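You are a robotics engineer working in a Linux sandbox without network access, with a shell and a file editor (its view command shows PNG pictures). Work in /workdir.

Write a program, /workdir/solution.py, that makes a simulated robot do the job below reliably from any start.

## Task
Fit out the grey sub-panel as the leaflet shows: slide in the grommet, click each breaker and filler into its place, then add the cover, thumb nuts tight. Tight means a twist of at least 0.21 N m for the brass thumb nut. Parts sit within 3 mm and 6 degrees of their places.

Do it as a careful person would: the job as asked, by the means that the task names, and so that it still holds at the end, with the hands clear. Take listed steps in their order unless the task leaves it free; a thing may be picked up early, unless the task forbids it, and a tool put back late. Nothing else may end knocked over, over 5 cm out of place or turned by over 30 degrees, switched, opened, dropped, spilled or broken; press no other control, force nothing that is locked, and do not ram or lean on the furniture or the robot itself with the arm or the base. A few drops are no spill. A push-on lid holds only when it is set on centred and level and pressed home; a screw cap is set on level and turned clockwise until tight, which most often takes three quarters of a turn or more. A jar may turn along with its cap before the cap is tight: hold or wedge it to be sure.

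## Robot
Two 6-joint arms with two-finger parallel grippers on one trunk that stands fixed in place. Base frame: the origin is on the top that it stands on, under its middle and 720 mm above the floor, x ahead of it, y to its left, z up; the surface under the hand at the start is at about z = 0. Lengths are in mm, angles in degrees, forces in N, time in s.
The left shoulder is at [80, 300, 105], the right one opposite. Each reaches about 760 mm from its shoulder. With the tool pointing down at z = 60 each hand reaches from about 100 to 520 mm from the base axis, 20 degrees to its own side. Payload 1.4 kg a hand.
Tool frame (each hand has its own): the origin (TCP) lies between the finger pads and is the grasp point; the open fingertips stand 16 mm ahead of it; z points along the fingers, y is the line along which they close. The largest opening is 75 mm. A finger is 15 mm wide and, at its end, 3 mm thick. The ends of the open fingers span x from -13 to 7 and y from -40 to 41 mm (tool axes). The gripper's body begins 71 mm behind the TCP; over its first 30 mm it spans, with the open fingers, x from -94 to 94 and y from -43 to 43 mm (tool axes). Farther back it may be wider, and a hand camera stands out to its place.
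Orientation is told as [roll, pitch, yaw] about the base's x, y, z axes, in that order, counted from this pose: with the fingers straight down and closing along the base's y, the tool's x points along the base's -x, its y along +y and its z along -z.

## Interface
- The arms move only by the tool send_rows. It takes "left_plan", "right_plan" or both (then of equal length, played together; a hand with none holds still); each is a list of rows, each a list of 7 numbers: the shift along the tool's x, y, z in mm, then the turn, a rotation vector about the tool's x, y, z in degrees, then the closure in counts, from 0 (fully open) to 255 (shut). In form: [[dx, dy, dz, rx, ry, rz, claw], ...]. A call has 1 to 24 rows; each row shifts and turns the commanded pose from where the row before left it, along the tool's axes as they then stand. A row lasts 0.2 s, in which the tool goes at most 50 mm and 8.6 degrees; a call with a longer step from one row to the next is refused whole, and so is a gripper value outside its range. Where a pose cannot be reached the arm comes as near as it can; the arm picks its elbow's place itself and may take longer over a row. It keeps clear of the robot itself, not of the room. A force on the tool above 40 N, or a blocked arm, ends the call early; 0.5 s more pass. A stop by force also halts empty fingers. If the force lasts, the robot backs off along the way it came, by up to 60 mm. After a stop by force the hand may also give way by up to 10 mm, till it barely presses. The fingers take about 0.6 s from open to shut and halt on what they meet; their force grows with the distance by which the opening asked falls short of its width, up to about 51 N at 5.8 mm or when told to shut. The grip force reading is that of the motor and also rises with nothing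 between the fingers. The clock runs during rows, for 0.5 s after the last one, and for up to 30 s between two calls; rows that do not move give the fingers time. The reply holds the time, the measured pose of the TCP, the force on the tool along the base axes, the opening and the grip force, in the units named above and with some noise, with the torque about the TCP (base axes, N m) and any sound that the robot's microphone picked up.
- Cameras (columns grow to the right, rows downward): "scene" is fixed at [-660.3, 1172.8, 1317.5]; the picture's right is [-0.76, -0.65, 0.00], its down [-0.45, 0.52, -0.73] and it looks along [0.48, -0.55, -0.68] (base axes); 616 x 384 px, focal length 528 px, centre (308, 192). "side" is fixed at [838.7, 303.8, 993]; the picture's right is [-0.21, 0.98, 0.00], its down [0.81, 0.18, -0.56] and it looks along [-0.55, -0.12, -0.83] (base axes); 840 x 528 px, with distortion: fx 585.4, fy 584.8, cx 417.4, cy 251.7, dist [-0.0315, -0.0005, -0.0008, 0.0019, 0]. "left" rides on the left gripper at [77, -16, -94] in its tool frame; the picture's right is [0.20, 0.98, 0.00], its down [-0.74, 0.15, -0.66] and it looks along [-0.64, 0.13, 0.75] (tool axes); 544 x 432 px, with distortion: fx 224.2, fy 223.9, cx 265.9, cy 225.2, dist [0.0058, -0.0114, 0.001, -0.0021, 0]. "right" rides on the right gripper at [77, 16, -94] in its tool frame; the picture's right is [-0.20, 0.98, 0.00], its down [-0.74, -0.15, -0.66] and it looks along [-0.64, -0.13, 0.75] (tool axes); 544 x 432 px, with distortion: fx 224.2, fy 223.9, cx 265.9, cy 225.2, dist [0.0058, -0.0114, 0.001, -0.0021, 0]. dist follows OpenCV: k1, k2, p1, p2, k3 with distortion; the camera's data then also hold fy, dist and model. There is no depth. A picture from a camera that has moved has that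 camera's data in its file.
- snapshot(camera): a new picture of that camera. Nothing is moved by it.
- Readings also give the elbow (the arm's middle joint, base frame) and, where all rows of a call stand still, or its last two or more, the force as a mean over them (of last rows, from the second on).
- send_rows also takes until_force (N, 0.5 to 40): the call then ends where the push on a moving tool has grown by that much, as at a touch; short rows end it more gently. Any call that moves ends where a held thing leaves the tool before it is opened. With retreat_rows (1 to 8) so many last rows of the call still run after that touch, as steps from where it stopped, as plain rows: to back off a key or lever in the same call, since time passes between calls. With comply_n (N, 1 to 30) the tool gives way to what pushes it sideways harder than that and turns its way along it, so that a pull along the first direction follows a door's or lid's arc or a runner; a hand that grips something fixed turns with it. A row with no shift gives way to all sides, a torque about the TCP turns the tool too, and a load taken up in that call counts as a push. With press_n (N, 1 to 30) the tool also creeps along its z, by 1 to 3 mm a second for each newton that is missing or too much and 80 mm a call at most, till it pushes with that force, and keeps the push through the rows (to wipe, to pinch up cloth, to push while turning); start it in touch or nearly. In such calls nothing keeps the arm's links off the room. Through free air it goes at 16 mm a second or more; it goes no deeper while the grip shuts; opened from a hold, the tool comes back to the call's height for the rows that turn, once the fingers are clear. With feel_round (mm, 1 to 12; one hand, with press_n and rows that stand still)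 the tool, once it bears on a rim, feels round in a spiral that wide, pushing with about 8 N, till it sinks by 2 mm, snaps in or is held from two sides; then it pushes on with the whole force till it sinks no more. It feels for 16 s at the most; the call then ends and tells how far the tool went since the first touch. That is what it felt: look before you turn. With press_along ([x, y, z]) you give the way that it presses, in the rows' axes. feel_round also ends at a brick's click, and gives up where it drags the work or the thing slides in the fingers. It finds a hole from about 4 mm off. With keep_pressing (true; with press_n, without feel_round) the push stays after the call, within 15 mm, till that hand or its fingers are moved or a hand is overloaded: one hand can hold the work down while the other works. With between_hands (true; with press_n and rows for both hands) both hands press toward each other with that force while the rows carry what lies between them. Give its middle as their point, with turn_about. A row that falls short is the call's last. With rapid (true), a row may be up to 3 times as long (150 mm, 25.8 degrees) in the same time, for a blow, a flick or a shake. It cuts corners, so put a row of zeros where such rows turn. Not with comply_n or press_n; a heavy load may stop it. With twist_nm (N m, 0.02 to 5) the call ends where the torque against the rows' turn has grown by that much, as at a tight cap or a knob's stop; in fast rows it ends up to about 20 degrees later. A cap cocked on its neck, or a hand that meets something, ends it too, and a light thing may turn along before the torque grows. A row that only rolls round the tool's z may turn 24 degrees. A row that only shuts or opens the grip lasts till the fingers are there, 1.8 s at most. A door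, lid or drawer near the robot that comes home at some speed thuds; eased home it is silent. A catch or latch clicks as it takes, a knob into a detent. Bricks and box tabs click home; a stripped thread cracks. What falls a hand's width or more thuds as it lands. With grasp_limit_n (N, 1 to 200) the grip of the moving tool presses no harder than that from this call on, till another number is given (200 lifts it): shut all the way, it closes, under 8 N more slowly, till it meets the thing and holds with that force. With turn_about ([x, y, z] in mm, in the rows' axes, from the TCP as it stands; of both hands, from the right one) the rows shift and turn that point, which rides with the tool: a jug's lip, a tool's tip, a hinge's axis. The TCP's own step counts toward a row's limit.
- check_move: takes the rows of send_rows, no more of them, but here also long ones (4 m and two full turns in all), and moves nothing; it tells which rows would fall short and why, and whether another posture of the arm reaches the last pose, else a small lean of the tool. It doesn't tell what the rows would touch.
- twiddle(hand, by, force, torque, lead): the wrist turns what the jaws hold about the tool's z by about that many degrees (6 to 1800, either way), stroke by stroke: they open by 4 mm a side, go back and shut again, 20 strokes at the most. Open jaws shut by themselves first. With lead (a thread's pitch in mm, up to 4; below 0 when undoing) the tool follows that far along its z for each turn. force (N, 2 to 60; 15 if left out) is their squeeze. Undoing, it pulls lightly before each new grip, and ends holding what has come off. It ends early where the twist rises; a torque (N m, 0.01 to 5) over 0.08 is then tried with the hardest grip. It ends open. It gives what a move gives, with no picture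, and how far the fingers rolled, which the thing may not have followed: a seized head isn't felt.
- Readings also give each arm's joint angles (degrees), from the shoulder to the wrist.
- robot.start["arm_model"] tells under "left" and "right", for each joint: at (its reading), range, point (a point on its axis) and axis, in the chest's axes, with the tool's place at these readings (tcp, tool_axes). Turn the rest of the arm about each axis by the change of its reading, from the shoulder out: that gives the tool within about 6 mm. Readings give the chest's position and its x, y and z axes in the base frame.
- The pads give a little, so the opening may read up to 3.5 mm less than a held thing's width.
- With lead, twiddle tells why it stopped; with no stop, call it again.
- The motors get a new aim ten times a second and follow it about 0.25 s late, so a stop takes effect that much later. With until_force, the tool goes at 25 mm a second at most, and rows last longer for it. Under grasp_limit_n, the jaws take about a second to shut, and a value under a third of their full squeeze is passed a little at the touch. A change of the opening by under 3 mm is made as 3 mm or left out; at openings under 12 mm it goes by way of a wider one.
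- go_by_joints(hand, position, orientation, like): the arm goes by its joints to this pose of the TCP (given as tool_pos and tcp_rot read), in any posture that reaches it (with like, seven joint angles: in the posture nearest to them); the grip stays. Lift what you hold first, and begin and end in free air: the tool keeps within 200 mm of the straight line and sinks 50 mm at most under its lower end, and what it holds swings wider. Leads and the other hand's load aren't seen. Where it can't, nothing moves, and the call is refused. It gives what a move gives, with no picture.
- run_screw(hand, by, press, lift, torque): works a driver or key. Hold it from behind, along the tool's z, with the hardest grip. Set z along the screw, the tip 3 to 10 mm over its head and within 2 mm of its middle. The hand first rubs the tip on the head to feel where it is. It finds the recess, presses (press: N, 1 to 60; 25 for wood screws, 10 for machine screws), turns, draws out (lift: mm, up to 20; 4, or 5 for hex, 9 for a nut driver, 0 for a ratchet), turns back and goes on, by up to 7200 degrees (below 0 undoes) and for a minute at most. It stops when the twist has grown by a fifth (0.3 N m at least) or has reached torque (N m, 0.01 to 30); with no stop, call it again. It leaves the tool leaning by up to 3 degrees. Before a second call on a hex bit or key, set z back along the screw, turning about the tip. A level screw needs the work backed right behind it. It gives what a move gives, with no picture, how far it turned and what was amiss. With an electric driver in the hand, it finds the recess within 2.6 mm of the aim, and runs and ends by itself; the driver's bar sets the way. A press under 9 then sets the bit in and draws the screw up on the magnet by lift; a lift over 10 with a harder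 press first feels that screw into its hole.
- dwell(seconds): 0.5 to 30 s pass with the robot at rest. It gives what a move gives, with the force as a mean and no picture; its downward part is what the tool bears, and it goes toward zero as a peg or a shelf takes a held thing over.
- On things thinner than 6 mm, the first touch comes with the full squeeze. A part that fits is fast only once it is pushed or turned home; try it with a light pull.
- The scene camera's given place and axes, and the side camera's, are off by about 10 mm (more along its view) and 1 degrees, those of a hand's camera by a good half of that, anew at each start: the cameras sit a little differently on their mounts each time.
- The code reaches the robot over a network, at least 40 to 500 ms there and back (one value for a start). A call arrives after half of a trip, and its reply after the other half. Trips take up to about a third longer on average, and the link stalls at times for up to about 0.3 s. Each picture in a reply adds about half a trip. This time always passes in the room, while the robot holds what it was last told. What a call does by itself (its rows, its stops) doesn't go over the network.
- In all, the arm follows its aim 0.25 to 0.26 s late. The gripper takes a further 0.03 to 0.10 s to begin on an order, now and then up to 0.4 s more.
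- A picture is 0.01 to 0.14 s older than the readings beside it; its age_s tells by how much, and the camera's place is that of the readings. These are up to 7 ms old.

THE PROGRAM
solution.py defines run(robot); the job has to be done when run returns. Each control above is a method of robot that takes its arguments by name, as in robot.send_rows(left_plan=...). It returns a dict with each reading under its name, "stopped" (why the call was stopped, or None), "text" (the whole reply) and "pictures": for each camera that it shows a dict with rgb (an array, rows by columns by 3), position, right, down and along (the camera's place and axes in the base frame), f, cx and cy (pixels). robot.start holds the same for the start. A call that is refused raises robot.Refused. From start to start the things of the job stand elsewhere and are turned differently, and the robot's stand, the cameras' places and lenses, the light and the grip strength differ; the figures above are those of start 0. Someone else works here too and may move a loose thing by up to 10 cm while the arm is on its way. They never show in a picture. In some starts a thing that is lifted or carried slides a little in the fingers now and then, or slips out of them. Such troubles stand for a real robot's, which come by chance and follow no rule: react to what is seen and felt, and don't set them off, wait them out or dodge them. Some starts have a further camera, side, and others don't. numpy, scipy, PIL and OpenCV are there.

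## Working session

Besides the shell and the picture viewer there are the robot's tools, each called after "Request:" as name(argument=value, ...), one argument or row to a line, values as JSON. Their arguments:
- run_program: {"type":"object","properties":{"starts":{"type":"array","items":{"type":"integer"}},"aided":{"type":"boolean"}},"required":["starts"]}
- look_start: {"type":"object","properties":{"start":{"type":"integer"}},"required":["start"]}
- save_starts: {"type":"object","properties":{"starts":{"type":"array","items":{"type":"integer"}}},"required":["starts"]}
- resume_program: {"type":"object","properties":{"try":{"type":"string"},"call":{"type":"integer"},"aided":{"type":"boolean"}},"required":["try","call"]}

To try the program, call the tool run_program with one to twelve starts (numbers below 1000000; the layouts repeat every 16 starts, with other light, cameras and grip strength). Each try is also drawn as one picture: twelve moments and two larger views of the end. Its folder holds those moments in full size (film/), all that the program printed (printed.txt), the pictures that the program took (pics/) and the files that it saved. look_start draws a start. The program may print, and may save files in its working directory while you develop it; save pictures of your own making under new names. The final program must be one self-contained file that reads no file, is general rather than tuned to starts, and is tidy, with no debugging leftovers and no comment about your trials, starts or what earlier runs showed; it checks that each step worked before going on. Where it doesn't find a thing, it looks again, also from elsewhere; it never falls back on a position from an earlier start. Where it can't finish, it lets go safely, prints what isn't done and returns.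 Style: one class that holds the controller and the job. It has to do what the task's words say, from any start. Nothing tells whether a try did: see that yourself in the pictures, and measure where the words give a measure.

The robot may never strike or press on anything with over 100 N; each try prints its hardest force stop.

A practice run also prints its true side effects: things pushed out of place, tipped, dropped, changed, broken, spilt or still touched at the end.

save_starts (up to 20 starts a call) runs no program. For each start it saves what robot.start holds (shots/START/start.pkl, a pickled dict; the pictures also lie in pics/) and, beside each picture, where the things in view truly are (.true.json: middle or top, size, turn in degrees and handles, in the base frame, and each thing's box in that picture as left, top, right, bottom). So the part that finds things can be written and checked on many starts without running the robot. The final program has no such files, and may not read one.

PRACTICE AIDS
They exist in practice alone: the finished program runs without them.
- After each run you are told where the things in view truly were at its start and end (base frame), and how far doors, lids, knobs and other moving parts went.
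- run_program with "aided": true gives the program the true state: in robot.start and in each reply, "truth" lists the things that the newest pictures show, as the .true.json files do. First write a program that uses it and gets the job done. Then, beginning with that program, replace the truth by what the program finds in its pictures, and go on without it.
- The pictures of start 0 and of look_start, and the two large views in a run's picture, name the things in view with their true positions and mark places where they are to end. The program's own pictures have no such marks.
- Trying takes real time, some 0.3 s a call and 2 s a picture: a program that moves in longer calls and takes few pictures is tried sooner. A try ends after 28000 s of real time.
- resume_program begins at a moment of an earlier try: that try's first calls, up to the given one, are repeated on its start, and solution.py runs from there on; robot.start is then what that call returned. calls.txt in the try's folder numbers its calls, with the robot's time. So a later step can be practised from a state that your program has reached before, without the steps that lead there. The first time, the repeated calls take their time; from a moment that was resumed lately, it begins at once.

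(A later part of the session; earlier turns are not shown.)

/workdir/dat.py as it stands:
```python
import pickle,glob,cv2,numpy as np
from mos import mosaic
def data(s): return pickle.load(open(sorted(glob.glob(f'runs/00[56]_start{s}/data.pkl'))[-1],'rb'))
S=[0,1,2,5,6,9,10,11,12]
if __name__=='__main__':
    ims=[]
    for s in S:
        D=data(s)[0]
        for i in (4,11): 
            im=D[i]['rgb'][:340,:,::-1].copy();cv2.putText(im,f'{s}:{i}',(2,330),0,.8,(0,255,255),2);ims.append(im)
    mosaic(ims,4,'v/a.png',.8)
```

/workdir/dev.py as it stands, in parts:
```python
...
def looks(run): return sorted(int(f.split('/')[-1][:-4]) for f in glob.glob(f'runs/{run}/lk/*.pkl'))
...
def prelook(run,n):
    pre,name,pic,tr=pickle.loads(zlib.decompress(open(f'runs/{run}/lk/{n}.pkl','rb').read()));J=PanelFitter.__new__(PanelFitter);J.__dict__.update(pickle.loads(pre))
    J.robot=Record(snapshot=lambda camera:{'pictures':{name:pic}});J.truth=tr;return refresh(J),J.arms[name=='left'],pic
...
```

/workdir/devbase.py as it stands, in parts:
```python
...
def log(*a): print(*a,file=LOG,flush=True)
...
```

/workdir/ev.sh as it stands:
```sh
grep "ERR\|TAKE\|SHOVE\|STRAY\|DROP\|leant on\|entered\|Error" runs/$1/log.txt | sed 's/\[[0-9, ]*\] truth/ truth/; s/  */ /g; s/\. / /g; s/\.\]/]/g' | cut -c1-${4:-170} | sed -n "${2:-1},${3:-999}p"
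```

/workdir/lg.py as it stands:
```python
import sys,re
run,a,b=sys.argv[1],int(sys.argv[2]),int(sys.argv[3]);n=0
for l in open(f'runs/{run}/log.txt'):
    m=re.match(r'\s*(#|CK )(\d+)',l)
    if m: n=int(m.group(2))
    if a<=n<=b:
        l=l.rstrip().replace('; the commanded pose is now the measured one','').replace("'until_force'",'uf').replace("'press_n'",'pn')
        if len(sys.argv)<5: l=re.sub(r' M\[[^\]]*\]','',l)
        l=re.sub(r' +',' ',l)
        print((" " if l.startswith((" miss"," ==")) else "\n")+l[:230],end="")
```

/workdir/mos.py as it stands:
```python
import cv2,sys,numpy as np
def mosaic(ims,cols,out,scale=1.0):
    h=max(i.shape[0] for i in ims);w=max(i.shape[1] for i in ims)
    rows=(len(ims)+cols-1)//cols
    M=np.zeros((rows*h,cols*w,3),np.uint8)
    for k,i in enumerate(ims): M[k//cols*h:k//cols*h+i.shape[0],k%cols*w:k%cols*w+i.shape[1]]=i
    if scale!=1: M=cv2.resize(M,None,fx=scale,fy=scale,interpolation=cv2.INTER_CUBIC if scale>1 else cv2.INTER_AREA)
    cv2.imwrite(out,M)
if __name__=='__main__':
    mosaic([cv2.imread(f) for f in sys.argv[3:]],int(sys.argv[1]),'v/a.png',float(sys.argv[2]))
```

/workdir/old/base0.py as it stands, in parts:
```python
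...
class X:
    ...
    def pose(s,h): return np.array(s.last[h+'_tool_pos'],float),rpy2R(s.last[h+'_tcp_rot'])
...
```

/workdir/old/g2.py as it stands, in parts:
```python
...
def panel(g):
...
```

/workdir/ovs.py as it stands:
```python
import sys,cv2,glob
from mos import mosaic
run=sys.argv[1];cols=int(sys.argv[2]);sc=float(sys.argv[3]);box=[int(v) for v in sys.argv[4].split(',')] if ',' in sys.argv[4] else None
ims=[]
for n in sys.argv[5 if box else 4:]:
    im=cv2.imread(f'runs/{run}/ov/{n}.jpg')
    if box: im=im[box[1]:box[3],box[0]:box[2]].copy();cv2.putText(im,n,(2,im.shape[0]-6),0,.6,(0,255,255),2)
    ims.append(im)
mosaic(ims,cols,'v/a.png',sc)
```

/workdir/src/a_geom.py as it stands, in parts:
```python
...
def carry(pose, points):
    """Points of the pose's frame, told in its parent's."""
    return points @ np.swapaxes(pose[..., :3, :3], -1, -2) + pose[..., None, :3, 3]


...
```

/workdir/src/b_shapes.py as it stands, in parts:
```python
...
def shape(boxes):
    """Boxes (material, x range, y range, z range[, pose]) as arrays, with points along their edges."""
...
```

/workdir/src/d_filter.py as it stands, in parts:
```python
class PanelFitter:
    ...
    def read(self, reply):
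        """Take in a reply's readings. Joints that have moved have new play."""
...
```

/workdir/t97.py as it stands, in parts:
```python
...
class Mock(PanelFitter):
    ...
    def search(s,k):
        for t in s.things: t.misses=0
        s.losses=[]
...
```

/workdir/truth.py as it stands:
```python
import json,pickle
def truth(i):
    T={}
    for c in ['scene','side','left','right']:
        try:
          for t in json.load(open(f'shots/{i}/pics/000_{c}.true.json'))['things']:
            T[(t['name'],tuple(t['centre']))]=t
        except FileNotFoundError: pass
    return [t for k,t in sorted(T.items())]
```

View /workdir/v/a.png

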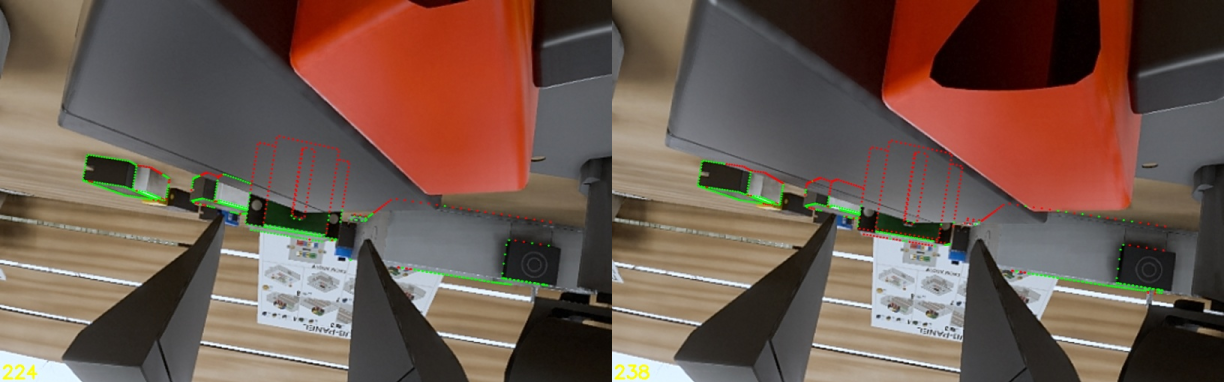

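```bash
cd /workdir && export OMP_NUM_THREADS=1 OPENBLAS_NUM_THREADS=1; cat > t104.py <<'E'
from dev import *
last=None
for n in looks('039_start191'):
    if n>372: break
    J,arm,pic=prelook('039_start191',n);ys=[t for t in J.things if t.kind=='yellow']
    s=[(t.number,tuple((carry(t.pose,t.shape.middle[None])[0,:2]/10).round().astype(int).tolist()),t.misses>0) for t in ys]
    key=[(a,c) for a,b,c in s]
    if key!=last: print(n,arm.name[0],[(t.number,carry(t.pose,t.shape.middle[None])[0,:2].round().astype(int).tolist(),t.sightings,t.misses) for t in ys],J.panel and J.panel.pose[:2,3].round())
    last=key
E
python3 t104.py; bash ev.sh 039_start191 1 14 150 | head -14; python3 lg.py 039_start191 286 336 | grep "look" | grep -o "#[0-9]* look .\|yel[^ ]*" | tr '\n' ' ' | cut -c1-900
```

```text
1 r [] None
13 r [(13, [474, 13], 1, 0)] [321. 131.]
57 l [(13, [481, 11], 7, 0), (120, [436, -121], 1, 0)] [329. 132.]
59 l [(133, [423, -114], 1, 0), (13, [481, 11], 7, 1)] [329. 132.]
61 l [(13, [481, 11], 7, 2)] [329. 132.]
63 l [(162, [244, -286], 1, 0), (163, [434, -122], 1, 0), (13, [481, 11], 7, 2)] [329. 132.]
65 l [(163, [434, -122], 1, 0), (13, [481, 11], 7, 2)] [329. 132.]
67 l [(13, [481, 11], 7, 2)] [329. 132.]
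69 l [(13, [481, 11], 8, 0)] [329. 132.]
75 r [(13, [482, 13], 8, 0), (209, [250, -289], 1, 0)] [330. 132.]
153 l [(13, [484, 12], 16, 0), (209, [250, -288], 5, 0), (304, [438, -120], 1, 0)] [331. 133.]
155 l [(13, [484, 12], 16, 0), (209, [250, -288], 5, 0), (309, [430, -114], 1, 0)] [331. 133.]
159 l [(209, [250, -288], 5, 0), (322, [453, 16], 1, 0), (309, [430, -114], 1, 1)] [331. 133.]
161 l [(209, [250, -288], 5, 0), (322, [453, 16], 1, 1)] [331. 133.]
163 l [(209, [250, -288], 5, 0), (337, [440, -123], 1, 0), (322, [446, 19], 1, 1)] [331. 133.]
167 l [(209, [249, -288], 5, 0), (337, [439, -122], 3, 0), (339, [439, -121], 2, 0)] [331. 133.]
203 l [(209, [249, -288], 5, 0), (337, [439, -122], 3, 1), (339, [438, -120], 3, 0)] [331. 133.]
216 l [(209, [250, -287], 5, 0), (339, [438, -120], 3, 0), (337, [439, -121], 3, 1)] [331. 133.]
221 l [(209, [249, -287], 5, 0), (339, [437, -119], 4, 0), (337, [438, -120], 4, 0)] [331. 133.]
260 r [(339, [437, -119], 4, 0), (337, [438, -120], 4, 0)] [331. 133.]
266 r [(339, [437, -119], 4, 0), (337, [438, -120], 4, 0), (342, [259, -247], 2, 0)] [331. 133.]
279 r [(339, [437, -120], 6, 0), (337, [438, -121], 6, 0)] [331. 133.]
285 r [(339, [437, -120], 6, 0), (337, [438, -121], 6, 0), (343, [159, -32], 2, 0)] [331. 133.]
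296 l [(339, [437, -120], 6, 0), (337, [438, -121], 6, 0)] [331. 133.]
312 l [(339, [437, -120], 6, 1), (337, [438, -121], 6, 0)] [331. 133.]
322 r [(339, [437, -120], 7, 0), (337, [438, -121], 7, 0)] [331. 133.]
356 l [(339, [438, -120], 8, 1), (337, [438, -121], 8, 0)] [331. 133.]
370 l [(339, [437, -120], 9, 0), (337, [438, -121], 9, 0)] [331. 133.]
STRAY? yellow [492 39 12] truth [((409.0, -108.0, 12.0), 90), ((450.0, 25.0, 12.0), 90)]
 STRAY= [ 438 -120 11] tilt 88 colour 5.4 edges 1.9 showing 4.6 gap -2.2 [ 409 -129 10 -88 -1 -73]
 STRAY= [ 439 -121 12] tilt 89 colour 8.8 edges 3.2 showing 10.5 gap -1.1 [ 410 -130 12 -89 -2 -72]
 entered [(337, False), (339, False)]
TAKE grommet264 left tilt 0 w 14 at [163 519 0 0 0 21] -> [225 137 22 0 0 178] last True cost 9
TAKE green206 left tilt 42 w 58 at [ 363 -187 25 90 0 -91] -> [384 363 0 0 0 32] last False cost 19
TAKE green341 left tilt 0 w 58 at [385 362 0 0 0 33] -> [378 182 14 0 0 -2] last True cost 8
TAKE yellow209 right tilt 180 w 61 at [ 223 -302 12 90 -0 121] -> [ 283 -266 12 90 0 -129] last False cost 30
TAKE yellow342 right tilt 45 w 58 at [ 284 -266 12 90 0 -128] -> [ 160 -35 0 0 0 -149] last False cost 20
TAKE yellow343 left tilt 0 w 58 at [ 160 -32 0 0 0 -148] -> [376 144 14 0 0 178] last True cost 9
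TAKE blue338 right tilt 45 w 58 at [ 557 -177 12 90 0 -132] -> [ 160 -53 0 0 0 -135] last False cost 20
TAKE blue344 left tilt 0 w 58 at [ 162 -50 0 0 0 -136] -> [375 119 14 0 0 178] last True cost 9
TAKE red19 right tilt 75 w 58 at [356 -65 25 90 -0 -55] -> [166 -80 25 90 0 30] last False cost 7
TAKE blue212 right tilt 180 w 61 at [ 383 -279 12 90 -0 -59] -> [ 222 -184 12 90 -0 85] last False cost 7
#288 look l yel343:0.92/1.2 #291 look l yel343:0.82/1.0 #296 look l #298 look l yel339:0.43/0.2! #312 look l yellow #315 look l yel339:0.78/1.1 yel337:0.79/1.3 #322 look r yel339:0.88/3.0 yel337:0.84/0.7 #325 look r #330 look r 
```

```bash
cd /workdir && export OMP_NUM_THREADS=1 OPENBLAS_NUM_THREADS=1; for n in 59 61 65 67 155 157 159; do grep "#$n look" runs/039_start191/log.txt | tr ' ' '\n' | grep "^#\|^yel13:\|^pan\|yel120\|yel133\|yel163\|yel304\|yel309\|yel322\|^red19" | tr '\n' ' '; echo; done; python3 ovs.py 039_start191 2 0.75 59 61 155 157
```

```text
#59 red19:0.20/2.2! yel133:0.00/0.0! yel13:0.10/3.3! 
#61 red19:0.82/1.9 yel163:0.79/1.1 
#65 pan4:0.11/7.8! red19:0.12/0.6! yel163:0.02/1.1! 
#67 pan4:0.80/1.5 yel13:0.68/0.8 red19:0.88/1.9 
#155 pan4:0.74/1.7 
#157 yel309:0.17/15.7! yel13:0.03/1.3! yel322:0.49/1.0 
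#159 pan4:0.24/5.2! yel309:0.00/1.0! yel322:0.08/1.1! 
```

View /workdir/v/a.png

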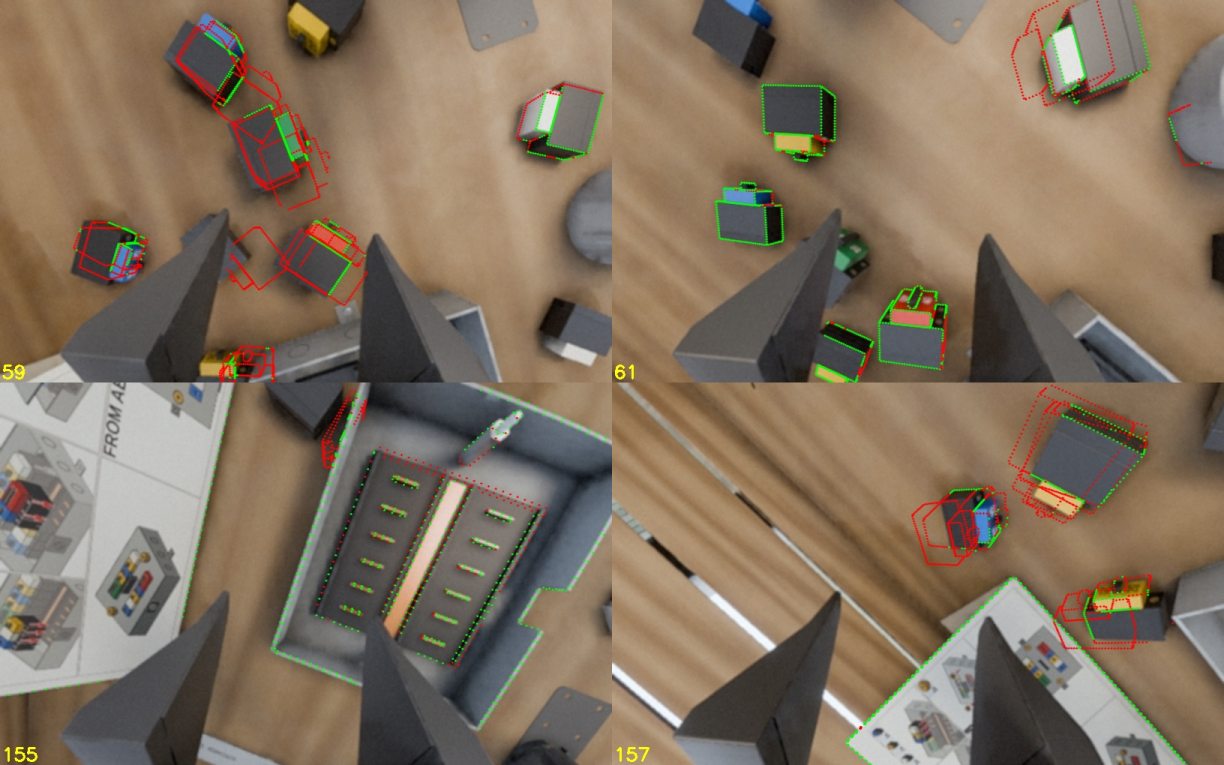

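```bash
cd /workdir && export OMP_NUM_THREADS=1 OPENBLAS_NUM_THREADS=1; cat > t105.py <<'E'
from dev import *
run=sys.argv[1];L=open(f'runs/{run}/log.txt').read()
for n in looks(run):
    if n>int(sys.argv[2]): break
    J,arm,pic=prelook(run,n)
    if arm.name!=sys.argv[3]: continue
    l=re.search(r'#%d look .(.*)'%n,L);ts=re.findall(r'([a-z]{3})(\d+):([\d.]+)/([\d.]+)(!?)',l[1]) if l else []
    known={t.number for t in J.things if t.sightings>2 or t is J.panel};ts=[t for t in ts if int(t[1]) in known]
    print(n,arm.joints.round().astype(int),'off',arm.errors[:6].round(1),'sag',arm.errors[12:18].round(1)[3:5],'ok %d bad %d'%(sum(not t[4] for t in ts),sum(bool(t[4]) for t in ts)),[t[3] for t in ts if not t[4]][:2], pic.get('age_s'))
E
python3 t105.py 039_start191 166 left | cut -c1-150
```

```text
2 [  0  26 -18  -7   0   1] off [0. 0. 0. 0. 0. 0.] sag [0. 0.] ok 0 bad 0 [] 0.05
23 [-70   5  20 -22  38 -77] off [0. 0. 0. 0. 0. 0.] sag [0. 0.] ok 0 bad 0 [] 0.04
26 [ -4  -9  21 -16 -26  76] off [-4.   1.6 -1.9 -6.4  1.8  2.9] sag [ 0.  -0.1] ok 0 bad 0 [] 0.034
28 [-54 -21  25 -12  15 101] off [-3.5  1.4 -1.1 -8.8  2.3  1. ] sag [-0.4  0.7] ok 1 bad 0 ['3.7'] 0.045
30 [ 47 -24  33 -15 -36  88] off [-3.4  1.7 -1.6 -8.8  2.2  0.7] sag [-0.2  0.9] ok 0 bad 1 [] 0.05
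33 [-24 -25  30 -15  -9 -91] off [-3.6  1.9 -1.9 -8.1  2.4  1.1] sag [-0.3  1.6] ok 1 bad 0 ['5.3'] 0.029
35 [-43  13  -4 -13  -4  23] off [-3.6  1.6 -1.8 -8.1  2.3  1. ] sag [-0.7  1.3] ok 2 bad 0 ['4.1', '0.5'] 0.035
37 [ 19 -24  21 -15 -29 -65] off [-3.4  1.6 -1.6 -8.3  2.2  0.7] sag [-0.4  1.4] ok 0 bad 1 [] 0.031
39 [-40 -25  30 -29  16 -25] off [-3.4  1.6 -1.6 -8.3  2.2  0.7] sag [-0.4  1.4] ok 0 bad 1 [] 0.035
41 [-35   2  14 -14  23 -64] off [-3.4  1.6 -1.6 -8.3  2.2  0.7] sag [-0.5  1.4] ok 2 bad 0 ['1.9', '0.8'] 0.051
43 [-57  10  -5 -18  39  86] off [-3.4  1.5 -1.5 -8.2  2.2  0.7] sag [-0.8  1.7] ok 2 bad 0 ['5.3', '0.4'] 0.034
45 [-44 -22  32 -16 -17  67] off [-3.2  1.5 -1.4 -8.2  2.2  0.5] sag [-0.4  1.3] ok 2 bad 0 ['5.2', '1.4'] 0.018
47 [ 64  18  -1 -12 -38  77] off [-3.1  1.5 -1.5 -8.3  2.2  0.3] sag [-0.4  0.8] ok 0 bad 0 [] 0.045
49 [ 66   0  20 -16 -20  93] off [-3.1  1.5 -1.5 -8.4  2.2  0.3] sag [-0.2  0.9] ok 0 bad 0 [] 0.043
51 [ 95   1  15 -18 -17  69] off [-3.   1.4 -1.4 -8.4  2.2  0.3] sag [-0.2  0.9] ok 0 bad 0 [] 0.025
53 [  8  13   5 -24 -38  70] off [-3.   1.3 -1.2 -8.5  2.2  0.4] sag [-0.2  0.9] ok 2 bad 0 ['4.0', '1.3'] 0.034
55 [-21  31 -28 -19 -25  99] off [-2.9  1.1 -0.8 -9.   2.3  0.2] sag [-0.1  1.1] ok 3 bad 0 ['2.7', '0.8'] 0.018
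57 [-30  50 -50 -17 -36  99] off [-2.9  1.2 -0.9 -8.9  2.3  0.1] sag [0.  1.1] ok 0 bad 3 [] 0.036
59 [-38  34 -27 -15 -34 100] off [-2.9  1.2 -0.9 -8.9  2.3  0.1] sag [0.  1.1] ok 0 bad 3 [] 0.042
61 [-50  34 -22 -13 -30  77] off [-2.9  1.2 -0.9 -8.9  2.3  0.1] sag [0.  1.1] ok 1 bad 0 ['1.9'] 0.035
63 [-55  63 -63 -24 -33 100] off [-2.9  1.1 -0.9 -8.9  2.3  0.1] sag [0. 1.] ok 0 bad 0 [] 0.031
65 [-33  36 -26 -28 -15  86] off [-2.9  1.1 -0.9 -8.9  2.3  0.1] sag [0. 1.] ok 0 bad 3 [] 0.026
67 [-10  10   2 -16 -29  97] off [-2.9  1.1 -0.9 -8.9  2.3  0.1] sag [0. 1.] ok 4 bad 0 ['1.5', '0.8'] 0.023
69 [-49 -15  34 -18 -33  40] off [-2.9  1.1 -0.9 -8.9  2.3  0.1] sag [0.1 1.1] ok 0 bad 1 [] 0.035
79 [ 97  -7  21 -12  -3  77] off [-2.8  1.1 -0.9 -8.9  2.3  0.1] sag [0.2 0.9] ok 0 bad 0 [] 0.021
81 [ 48  30 -21 -14 -28 104] off [-2.8  1.1 -0.9 -8.8  2.3  0. ] sag [0.1 0.9] ok 0 bad 0 [] 0.043
83 [ 29   1  13 -18 -27  91] off [-2.7  1.1 -0.9 -8.8  2.3  0. ] sag [0.  0.9] ok 2 bad 0 ['2.9', '6.2'] 0.018
85 [-65  44 -37 -13 -38  39] off [-2.6  0.6 -0.4 -9.1  2.4 -0.1] sag [-0.1  1. ] ok 0 bad 0 [] 0.034
87 [-55   0  24 -23 -33  81] off [-2.7  0.7 -0.4 -9.   2.4 -0. ] sag [-0.1  1. ] ok 1 bad 0 ['3.4'] 0.035
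90 [ 51  30 -29 -13  10  42] off [-2.7  0.6 -0.4 -9.1  2.4 -0. ] sag [-0.  1.] ok 1 bad 0 ['1.3'] 0.039
92 [  3   3   8 -15 -12  87] off [-2.7  0.6 -0.4 -9.1  2.4 -0.1] sag [0. 1.] ok 3 bad 0 ['2.2', '1.8'] 0.021
94 [-65  19  -4 -16 -26  71] off [-2.7  0.6 -0.4 -9.1  2.4 -0.1] sag [0. 1.] ok 3 bad 0 ['1.1', '1.2'] 0.023
106 [ 78 -13  20 -22  16  45] off [-2.7  0.6 -0.5 -9.1  2.4 -0. ] sag [-0.  1.] ok 0 bad 0 [] 0.045
108 [ 92 -22  35 -12 -15  70] off [-2.7  0.6 -0.5 -9.1  2.4 -0. ] sag [-0.  1.] ok 0 bad 0 [] 0.026
110 [ -7  43 -43 -10 -33  84] off [-2.7  0.7 -0.5 -9.   2.4 -0. ] sag [-0.  1.] ok 3 bad 0 ['3.7', '1.4'] 0.022
112 [ -3  33 -15 -33 -21 104] off [-2.8  0.8 -1.1 -8.6  2.4 -0.1] sag [-0.3  1. ] ok 3 bad 0 ['2.0', '1.4'] 0.024
114 [ 59  40 -36 -17 -22  92] off [-2.8  0.9 -0.8 -8.9  2.4 -0.1] sag [-0.   0.9] ok 1 bad 0 ['2.8'] 0.036
117 [-64  21   0 -29 -35  95] off [-2.7  0.8 -0.8 -8.9  2.4 -0.1] sag [0.1 0.9] ok 4 bad 0 ['2.0', '3.2'] 0.026
119 [-18  40 -36 -13 -13  88] off [-2.8  0.9 -0.8 -8.9  2.4 -0.1] sag [0.1 0.9] ok 3 bad 0 ['3.1', '1.0'] 0.032
121 [  7  22  -7 -26 -26  81] off [-2.8  0.9 -1.  -8.8  2.4 -0.1] sag [0.  0.9] ok 3 bad 0 ['0.6', '1.9'] 0.02
123 [-33 -16  38 -16 -37  95] off [-2.8  0.9 -1.  -8.7  2.4 -0.1] sag [0.  0.9] ok 4 bad 0 ['2.4', '0.8'] 0.025
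125 [ 47  -2  13 -28 -12  61] off [-2.7  0.9 -1.  -8.7  2.4 -0.1] sag [0.1 0.8] ok 1 bad 2 ['1.9'] 0.034
127 [ 62   5  15 -18 -26  42] off [-2.7  0.9 -0.9 -8.8  2.4 -0.1] sag [0.2 0.8] ok 2 bad 0 ['1.5', '3.5'] 0.032
139 [ 82 -10  15 -13 -26  26] off [-2.8  0.9 -0.9 -8.9  2.4 -0.1] sag [0.2 0.9] ok 2 bad 0 ['1.8', '4.3'] 0.032
141 [-16  25 -16 -30 -21 100] off [-2.8  0.9 -1.  -8.8  2.4 -0.1] sag [0.2 1. ] ok 3 bad 0 ['2.1', '0.7'] 0.031
143 [  0  31 -23 -31 -32  86] off [-2.7  0.9 -0.9 -8.8  2.4 -0.1] sag [0.3 1. ] ok 1 bad 2 ['2.4'] 0.026
145 [  3  25  -7 -31 -37 100] off [-2.7  0.9 -0.9 -8.8  2.4 -0.1] sag [0.3 1. ] ok 3 bad 0 ['0.4', '2.9'] 0.046
147 [-27  17 -15 -19  -5 100] off [-2.7  0.9 -0.9 -8.8  2.4 -0.1] sag [0.3 1. ] ok 4 bad 0 ['1.7', '0.6'] 0.041
149 [-38  33 -26 -26   7  82] off [-2.7  0.9 -0.9 -8.9  2.4 -0.1] sag [0.2 1. ] ok 3 bad 0 ['0.5', '0.7'] 0.049
151 [-31  35 -26 -25 -25 100] off [-2.7  0.9 -0.9 -8.9  2.4 -0.1] sag [0.2 1. ] ok 4 bad 0 ['1.3', '0.3'] 0.024
153 [-28  45 -47 -20 -14 100] off [-2.7  0.9 -0.9 -8.9  2.4 -0.1] sag [0.2 1. ] ok 1 bad 1 ['11.0'] 0.025
155 [  2   4   9 -19 -25  98] off [-2.7  0.9 -0.9 -8.9  2.4 -0.1] sag [0.2 1. ] ok 2 bad 0 ['1.7', '4.2'] 0.04
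157 [-43  50 -63 -13   3  64] off [-2.7  0.9 -0.8 -8.9  2.5 -0.1] sag [0.2 1. ] ok 0 bad 2 [] 0.025
159 [-30  37 -37 -27  -6  93] off [-2.7  0.9 -0.8 -8.9  2.5 -0.1] sag [0.2 1. ] ok 0 bad 2 [] 0.035
161 [-52  58 -68 -14  20 -36] off [-2.7  0.9 -0.8 -8.9  2.5 -0.1] sag [0.2 1. ] ok 0 bad 0 [] 0.019
163 [-43  43 -54 -18  -3 -74] off [-2.7  0.9 -0.8 -8.9  2.5 -0.1] sag [0.2 1. ] ok 1 bad 0 ['2.0'] 0.05
165 [-37  44 -49 -22 -28 -87] off [-2.7  0.9 -0.8 -8.9  2.5 -0.1] sag [0.3 1. ] ok 2 bad 0 ['4.9', '0.9'] 0.028
```

```bash
cd /workdir; ls; wc -l src/*; cat src/h_survey.py
```

```text
bases.pkl
build.py
cal0.pkl
cal1.pkl
cal10.pkl
cal11.pkl
cal12.pkl
cal2.pkl
cal5.pkl
cal6.pkl
cal9.pkl
ck
colours.pkl
dat.py
dev.py
devbase.py
e1.py
e2.py
e3.py
e4.py
e5.py
e6.py
e60.py
e61.py
e62.py
e63.py
e64.py
e65.py
e66.py
e67.py
e68.py
e69.py
e70.py
e71.py
e72.py
e73.py
e74.py
e75.py
e76.py
e77.py
e78.py
e80.py
e81.py
e82.py
ed.py
ev.sh
gather.py
lg.py
lk
log.txt
mc
meas.pkl
mon.txt
mos.py
o0.txt
o1.txt
o2.txt
okbad.pkl
old
ov
ovs.py
par.sh
pics
pix.npy
pix2.npy
routes.pkl
runs
shots
solution.py
src
start0
t1.py
t10.py
t100.py
t101.py
t102.py
t103.py
t104.py
t105.py
t11.py
t12.py
t13.py
t14.py
t15.py
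t16.py
t17.py
t17b.py
t18.py
t19.py
t2.py
t20.py
t21.py
t22.py
t23.py
t24.py
t25.py
t26.py
t27.py
t28.py
t29.py
t3.py
t30.py
t31.py
t32.py
t33.py
t34.py
t35.py
t36.py
t37.py
t38.py
t39.py
t4.py
t40.py
t41.py
t42.py
t43.py
t44.py
t45.py
t46.py
t47.py
t48.py
t49.py
t5.py
t50.py
t51.py
t52.py
t53.py
t54.py
t55.py
t56.py
t57.py
t58.py
t59.py
t6.py
t60.py
t61.py
t62.py
t63.py
t64.py
t65.py
t66.py
t67.py
t68.py
t69.py
t7.py
t70.py
t71.py
t72.py
t73.py
t74.py
t75.py
t76.py
t77.py
t78.py
t79.py
t8.py
t80.py
t81.py
t82.py
t83.py
t84.py
t85.py
t86.py
t87.py
t88.py
t89.py
t9.py
t90.py
t91.py
t92.py
t93.py
t94.py
t95.py
t96.py
t97.py
t98.py
t99.py
truth.py
v
vw.py
x1.py
x10.py
x2.py
x3.py
x4.py
x5.py
x6.py
x7.py
x8.py
x9.py
zm.py
zz.py
   120 src/a_geom.py
   357 src/b_shapes.py
   236 src/c_sight.py
   150 src/c_stray.py
   169 src/d_filter.py
   219 src/e_look.py
   220 src/f_move.py
   151 src/g_plan.py
   162 src/h_survey.py
   122 src/i_handle.py
   212 src/j_job.py
    18 src/z_run.py
  2136 total

    # Finding the things.

    def glance(self, arm):
        return self.view_of(arm, self.robot.snapshot(camera=arm.name)["pictures"][arm.name])

    def look(self, arm):
        """Take a picture and bring all that shows in it up to date."""
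        view = self.glance(arm)
        view.panel_found = arm.panel_looks >= 2 and self.track(view, self.panel)
        if not view.panel_found and view.panel_found is not None and not arm.load:
            view.panel_found = self.seek_panel(view)
        arm.panel_looks += bool(view.panel_found)
        if arm.panel_looks >= 3:
            self.review(view)
        return view

    def review(self, view):
        """Measure the known things, drop those that are gone, and enter new ones."""
        for thing in sorted(self.things, key=lambda thing: norm(thing.pose[:3, 3] - view.camera[:3, 3])):
            if thing is not self.panel and self.track(view, thing) is False:
                if thing.sightings > 1:
                    self.doubt(thing)
                else:
                    thing.misses += 1
                if thing.misses > min(thing.sightings, 3) or self.colours_of(view, thing, thing.pose)[0] < 0.4:
                    self.forget(thing)
        if self.missing():
            self.discover(view)

    def lookouts(self, arm):
        """Clear postures from which the camera looks at the table."""
        postures = self.random.uniform((-120, -25, -62, -32, -40, -104), (120, 60, 40, -11, 40, 104), (9000, 6))
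        height = self.links(arm, postures)[:, 6, Z, 3]
        postures = postures[(height > 125) & (height < 230)]
        return postures[self.clearance(arm, postures, OPEN_WIDTH, self.obstacles(arm) + self.clutter()) > self.berth(arm) + 3]

    def in_sight(self, arm, joints, points, farthest, steepest):
        """Which of the points the camera has in view at each of the readings, near enough and from high enough."""
        cameras = self.links(arm, joints)[:, 6] @ self.mount(arm)
        local = carry(inverse(cameras), points)
        clear = cv2.erode(hand_mask(arm.lens, arm.side, OPEN_WIDTH, self.mount(arm)), np.ones((25, 25)))
        shows = (sample(clear, project(arm.lens, local)) > 0.5) & (local[..., Z] > 50)
        return shows & (norm(local) < farthest) & (cameras[:, None, Z, 3] - points[:, Z] > steepest * norm(local))

    def visit(self, arm, posture):
        """Look from a posture, if there is a way to it."""
        try:
            self.travel(arm, posture, OPEN_WIDTH, blind=True)
        except RuntimeError:
            return None
        return self.look(arm)

    def find_panel(self):
        """Search the strip ahead of the robot with both cameras."""
        for arm in self.arms:
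            self.look(arm)
        x, y = grid(np.arange(200, 401, 50.0), np.arange(-500, 501, 50.0))
        cells, wanted = np.c_[x, y, 0 * x + 15], np.ones(len(x))
        for arm in [arm for arm in self.arms for _ in range(3)] * 4:
            if self.panel:
                return
            postures = self.lookouts(arm)
            postures = postures[np.abs(postures[:, 0] + 25 * arm.side) < 45]
            seen = self.in_sight(arm, postures, cells, 430, 0.55)
            best = (seen @ wanted / (1 + np.abs(postures - arm.joints).max(1) / 100)).argmax()
            wanted[seen[best]] *= 0.3
            self.visit(arm, postures[best])
        if not self.panel:
            raise RuntimeError("the panel is not found")

    def calibrate(self, arm):
        """Learn an arm's errors by looking at the panel from very different postures."""
        self.engage(arm)
        x, y = grid(np.linspace(-100, 100, 5), np.linspace(-120, 120, 5))
        visited = [arm.joints]
        while arm.panel_looks < 7 and len(visited) < 16:
            postures = self.lookouts(arm)
            share = self.in_sight(arm, postures, carry(self.panel.pose, np.c_[x, y, 0 * x + 20]), 470, 0.5).mean(1)
            postures = postures[share >= (0.7 if arm.panel_looks > 2 else 0.85) * share.max()]
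            visited.append(postures[norm((postures[:, None] - visited) * (2, 2, 2, 3, 2, 0.7)).min(1).argmax()])
            self.visit(arm, visited[-1])
        if arm.panel_looks < 3:
            raise RuntimeError(f"the {arm.name} camera does not find the panel")

    def look_from_best(self, worth):
        """Look from the posture, of either arm, that is worth the most for the way to it; the arm, that posture and the view."""
        choices = []
        for arm in self.arms:
            postures = self.lookouts(arm)
            moves = np.abs(postures - arm.joints).max(1)
            merits = worth(arm, postures) * (moves > 15) / (200 + moves + 100 * (arm is not self.working))
            choices += [(merits.max(), arm, postures[merits.argmax()])] if len(postures) else []
        _, arm, posture = max(choices, key=lambda choice: choice[0])
        self.engage(arm)
        return arm, posture, self.visit(arm, posture)

    def seek(self, kinds, near, looks):
        """Look round, first near a point, until none of these kinds is missing; the views taken."""
        x, y = grid(np.arange(-20, 601, 40.0), np.arange(-600, 661, 40.0) + self.panel.pose[Y, 3])
        cells = np.c_[x, y, 0 * x + 15]
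        wanted = np.ones(len(cells)) if near is None else 0.01 + np.exp(-(norm(cells[:, :2] - near[:2]) / 130) ** 2)
        views = []
        for _ in range(looks):
            missing = set(kinds) & set(self.missing())
            if not missing:
                break
            unsure = [thing for thing in self.things if thing.kind in missing and (thing.misses or thing.sightings < 2)]
            spots = np.concatenate([cells] + [carry(thing.pose, thing.shape.landmarks) for thing in unsure])
            weights = np.r_[wanted, np.full(len(spots) - len(cells), wanted.sum() / 100)]
            arm, posture, view = self.look_from_best(lambda arm, postures: self.in_sight(arm, postures, spots, SIGHT, 0.55) @ weights)
            seen = self.in_sight(arm, posture[None], cells, SIGHT, 0.55)[0]
            wanted[seen] *= 0.7
            if view:
                eye = view.camera[:3, 3]
                wanted[seen] *= np.where(cast(eye, cells[seen] - eye, gather(self.scenery(view)))[0] > 1, 0.3, 1)
                views.append(view)
        return views

    def inspect(self, point):
        """Views of what is at a point, from near by and from different sides."""
        views, eyes, around = [], [point], point + np.transpose(grid(*[(-25, 25)] * 3))

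        def worth(arm, postures):
            cameras = (self.links(arm, postures)[:, 6] @ self.mount(arm))[:, :3, 3]
            apart = norm(cameras[:, None] - eyes).min(1).clip(None, 130)
            return self.in_sight(arm, postures, around, SIGHT, 0.7).mean(1) ** 4 * apart / norm(cameras - point) ** 2

        for _ in range(5):
            arm, posture, view = self.look_from_best(worth)
            eyes.append((self.links(arm, posture)[6] @ self.mount(arm))[:3, 3])
            views += [view] * bool(view)
        return views

    def seek_stray(self, kind, last, views):
        """Enter a lost thing that lies askew, or on another, if the views and some closer ones show it."""
        form, sure = SHAPES[kind], [thing for thing in self.things if thing.sightings > 1 and not thing.misses]
        clues = list(find_clues(views, sure, self.surroundings()))
        found = stray_pose(clues, kind, last, 300, sure, self.random)
        views = self.inspect(carry(found.pose, form.middle[None])[0]) if found.showing > 1 else []
        if kind not in self.missing() or not views:
            return
        clues += find_clues(views, sure, self.surroundings())
        found = stray_pose(clues, kind, found.pose, form.radius + 30, sure, self.random)
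        if found.edges > max(1.5, 0.28 * found.showing) and abs(found.gap) < 6:
            outline = carry(found.pose, form.footprint)
            self.things = [thing for thing in self.things if thing.sightings > 1 and not thing.misses
                           or thing.kind != kind and room_around(outline, 0, [thing]).min() > 0]
            pose = found.pose @ turn(Z, np.degrees(np.arctan2(-found.pose[Z, X], found.pose[Z, Y])) * (kind == "nut"))
            flat = settled(form, pose)
            on_table = is_flat(flat) and (pose - flat)[Z] @ (*form.middle, 1) < 2.5
            thing = self.add(self.working, kind, flat if on_table else pose, (1, 1, 2))
            thing.sightings, thing.stray = 2, not on_table

    def search(self, needed):
        """Find what has got lost, near where it was; the kind that is needed now, anywhere."""
        for kind, last in self.losses[::-1]:
            views = self.seek([kind], last[:3, 3], 8)
            if views and kind in self.missing():
                self.seek_stray(kind, last, views)
        self.seek([needed], None, 25)
        self.losses = [(kind, last) for kind, last in self.losses if kind in self.missing()]
```

```bash
cd /workdir; cat src/j_job.py src/z_run.py
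```

```text
    # The job.

    def goals(self, place):
        """The two poses in which a part fits its place."""
        return self.panel.pose @ place.pose @ turn(Z, np.array([0, 180]))

    def goal(self, place, thing):
        """The pose in its place that is nearest to the thing's."""
        poses = self.goals(place)
        if thing.kind == "nut":
            return nudge(poses[0], (0, 0, 0, 0, 0, twist_between(poses[0], thing.pose)[5]))
        return max(poses, key=lambda pose: pose[:3, X] @ thing.pose[:3, X])

    def height(self, arm, place):
        """How far the load is above its place."""
        return (arm.load.pose - self.goal(place, arm.load))[Z, 3]

    def rub(self, arm):
        """Rub the load round on its place, lightly; the soft arm makes little of the circle that it is sent."""
        circle = 6 * turn(Z, np.arange(0, 361, 30))[:, :3, X]
        steps = np.diff(circle, axis=0, prepend=0, append=0)
        self.press(arm, 3, len(steps), np.pad(steps, ((0, 0), (0, 3))))

    def push_home(self, arm, place):
        """Press the load into its place, and ease off. True if it is home: a breaker by its click, the rest by their height."""
        if place.kind in POLES:
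            for force, count in ((12, 5), (30, 8), (30, 14)):
                if not self.clicked:
                    upright = twist_between(arm.load.pose, self.goal(place, arm.load)) * (0, 0, 0, 1, 1, 0)
                    self.press(arm, force, count, upright / count)
            for _ in range(2):
                if not self.clicked and self.height(arm, place) < place.entered:
                    self.glide(arm, shift(z=-8) @ self.tool(arm), 0.1, until_force=8)
        elif place.kind != "nut" and self.height(arm, place) < place.entered:
            self.press(arm, 10, 5)
            for _ in range(3):
                if self.height(arm, place) > 2:
                    self.relax(arm)
                    self.press(arm, 10, 5)
        low = self.height(arm, place) < place.home
        self.press(arm, 2, 5)
        return self.clicked if place.kind in POLES else low

    def enter(self, arm, place, goal):
        """Bring the load over its place and let it down, each time at the likeliest spot not yet tried, till it is home."""
        aside = shift(*self.panel.pose[:3, Y] * place.aside)
        self.bring(arm, aside @ goal, place.lift)
        self.clicked = False
        spots = np.transpose(grid(np.arange(-4, 4.1, 0.5), np.arange(-4, 4.1, 0.5)))
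        odds, drift = np.exp(-norm(spots @ self.tool(arm)[:2, :2] / (2.5, 1.7)) ** 2), np.zeros(2)
        for _ in range(5 if place.kind in POLES else 12):
            self.check_room(arm, self.goal(place, arm.load))
            self.glide(arm, aside @ shift(z=place.level + 4) @ self.tool_for(arm, self.goal(place, arm.load)), until_force=15)
            self.measure_load(self.look(arm))
            aim, goal = spots[odds.argmax()] - drift, self.goal(place, arm.load)
            self.settle(arm, shift(*aim, place.level) @ self.tool_for(arm, goal), 1.0, 6)
            self.press(arm, 4, 3 + int(place.level / 3.5))
            landed = twist_between(goal, arm.load.pose)[:2]
            if self.height(arm, place) > place.entered:
                self.rub(arm)
            if self.push_home(arm, place):
                return
            odds *= 1 - 0.9 * np.exp(-(norm(spots - landed) / (1.3 if place.kind in POLES else 1)) ** 2)
            drift = (drift + np.clip(landed - aim, -1.5, 1.5)) / 2
            self.glide(arm, shift(z=place.level + 8 - self.height(arm, place)) @ self.tool(arm), until_force=25)
            self.measure_load(self.glance(arm))
        raise RuntimeError(f"the {place.kind} does not go in")

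    def stroke(self, arm, place, height):
        """Readings that turn the hand clockwise on a nut at this height, as far as the wrist allows."""
        tools = self.goals(place)[0] @ shift(z=height) @ turn(Z, np.arange(0, 360, 7.5)) @ GRASPS["nut"][0].tool
        joints = self.joints_for(arm, tools)
        joints = joints[self.slack(arm, joints) > 3]
        joints = joints[np.argsort(-joints[:, 5])]
        joints = joints[self.clearance(arm, joints, 42, [self.panel]) > 1]
        return max(np.split(joints, np.flatnonzero(np.diff(joints[:, 5]) < -12) + 1), key=len)

    def tighten(self, arm, friction):
        """Turn on in small steps for as long as the nut resists. True once it is tight."""
        most = 0
        for step in range(30):
            if self.slack(arm, arm.joints) < 3 or step > 8 and most < 0.1:
                break
            twist = self.send(arm, [(0, 0, 0, 0, 0, 3), np.zeros(6), np.zeros(6)])[arm.name + "_moment"][Z] - friction
            if min(twist, most + 0.12) > TIGHT:
                print(f"A nut is tight, at {twist:.2f} N m.")
                return True
            most = max(most, twist)
        return False

    def screw_down(self, arm, place):
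        """Run the nut that the hand holds down its stud, stroke by stroke, and tighten it. One that won't run stays in the hand."""
        height, nut, turned, frictions = self.height(arm, place), arm.load, 0, [0.05]
        arm.load = None
        while turned < 2 * THREAD_TURN:
            way = self.stroke(arm, place, max(height - THREAD_PITCH * turned / 360, 0.5))
            if turned:
                self.set_fingers(arm, 42)
                self.follow(arm, list(way[way[:, 5] > arm.joints[5] + 2][::-1]), 1)
                self.settle(arm, self.links(arm, way[0])[6], 1.5, 2)
                self.set_fingers(arm, 0)
            if not 22 < arm.width < 30:
                self.doubt(nut)
                raise RuntimeError("the nut is not on its stud")
            start, options = arm.joints[5], {"press_n": 3} if turned < 360 else {}
            reply = self.follow(arm, list(way[way[:, 5] < start - 2]), 1, twist_nm=0.2, **options)
            turned += max(start - arm.joints[5], 30)
            if not reply["stopped"]:
                frictions.append(reply[arm.name + "_moment"][Z])
            elif self.tighten(arm, max(np.median(frictions), 0)):
                return
        arm.load = nut
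        raise RuntimeError("the nut does not get tight")

    def fit_in(self, move, place):
        """Put the load into its place; from then on it is a part of the panel."""
        arm, thing = move.arm, move.arm.load
        self.enter(arm, place, move.pose)
        pose = self.goal(place, thing)
        if place.kind == "nut":
            self.screw_down(arm, place)
        self.let_go(arm, move.hold.width + 10)
        self.check_place(arm, thing, pose)
        self.panel.shape = shape(self.panel.shape.boxes + placed(inverse(self.panel.pose) @ pose, thing.shape.boxes))
        self.done += 1

    def check_place(self, arm, thing, pose):
        """Raise unless a picture, or a second one from higher up, shows the thing in its place."""
        for again in (False, True):
            if again:
                self.glide(arm, shift(z=30) @ self.tool(arm))
            view = self.look(arm) if again else self.glance(arm)
            fit = self.fit(view, thing, pose, pose, np.diag(np.square([3, 3, 4, 3, 3, 3])))
            if fit and fit.share > 0.42 and self.colours_of(view, thing, pose)[0] > 0.6:
                miss = twist_between(pose, fit.pose)
                if norm(miss[:3]) < 3.5 and norm(miss[3:]) < 6:
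                    return
        self.doubt(thing)
        raise RuntimeError(f"the {thing.kind} is not in its place")

    def make_room(self, place, things):
        """No part can be brought to the place as things stand: move one of them, or what crowds it or the place."""
        holds, goals = [hold for hold in GRASPS[place.kind] if hold.fits], self.goals(place)
        costs = [self.station_costs(arm, things[0], goal, holds, place.lift, place.level) for arm in self.arms for goal in goals]
        centres = [thing.pose[:3, 3] for thing in things] if np.isfinite(costs).any() else [goals[0, :3, 3]]
        loose = [(norm(centres - thing.pose[:3, 3]).min() - thing.shape.radius, thing) for thing in self.things if thing.kind in GRASPS]
        for distance, thing in sorted(loose, key=lambda pair: pair[0] * self.random.uniform(0.7, 1.3)):
            if distance < 130:
                move = not any(thing is other for other in things) and self.plan(thing, None, spare=True)
                if move:
                    self.take(move)
                    return self.set_down(move)
                move = self.plan_shove(thing)
                if move:
                    return self.shove(move)
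        raise RuntimeError(f"no way is found to bring a {place.kind} to its place")

    def astray(self):
        """The things that have fallen askew or into the panel."""
        return [thing for thing in self.things if thing.kind in GRASPS and thing.sightings > 1 and not thing.misses and (
            thing.stray or (np.abs(carry(inverse(self.panel.pose) @ thing.pose, thing.shape.middle[None])[0, :2]) < (108, 125)).all())]

    def advance(self, place):
        """One move toward filling a place. What has gone astray is seen to first."""
        self.search(place.kind)
        astray = self.astray()[:1]
        things = astray or [thing for thing in self.things if thing.kind == place.kind and thing.sightings and not thing.misses]
        if not things:
            raise RuntimeError(f"no {place.kind} is found")
        tries = [(place, False), (place, True)] * (things[0].kind == place.kind) + [(None, True)] * len(astray)
        for aim, spare in tries:
            moves = [move for thing in things if len(thing.failures) < 4 and (move := self.plan(thing, aim, spare))]
            if moves:
                move = min(moves, key=lambda move: move.cost)
                self.take(move)
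                return self.fit_in(move, place) if move.last else self.set_down(move)
        return self.make_room(place, things)

    def tidy_hand(self, arm):
        """After a trouble, get a hand into free air and its load onto the table."""
        self.relax(arm)
        self.withdraw(arm, blind=True)
        if arm.load:
            self.measure_load(self.glance(arm))
            self.set_down(self.plan_set_down(arm))

    def fill(self, place):
        """Work on a place till it is filled, getting over the troubles on the way."""
        done, trouble = self.done, None
        for _ in range(24):
            try:
                if trouble:
                    self.tidy_hand(self.working)
                trouble = None
                self.advance(place)
            except self.troubles as error:
                trouble = error
                print(f"Trouble: {trouble}.")
            if self.done > done:
                return
        raise trouble or RuntimeError(f"the {place.kind} does not get to its place")

    def work(self):
        self.find_panel()
        for arm in self.arms:
            self.calibrate(arm)
        self.seek(INVENTORY, None, 40)
        for place in PLACES:
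            self.fill(place)
        for arm in self.arms:
            self.park(arm)

    def give_up(self, trouble):
        """Tell what is left to do, leave what is held on the table and get the hands clear."""
        print(f"Stopped: {trouble}. Not done:", ", ".join([place.kind for place in PLACES[self.done:]] + ["parking the arms"]))
        for arm in sorted(self.arms, key=lambda arm: arm is not self.working):
            for step in (self.tidy_hand, self.tidy_hand, self.park):
                try:
                    step(arm)
                except self.troubles as error:
                    print(f"The {arm.name} hand is not clear: {error}.")


def run(robot):
    fitter = PanelFitter(robot)
    try:
        fitter.work()
    except fitter.troubles as trouble:
        fitter.give_up(trouble)
```

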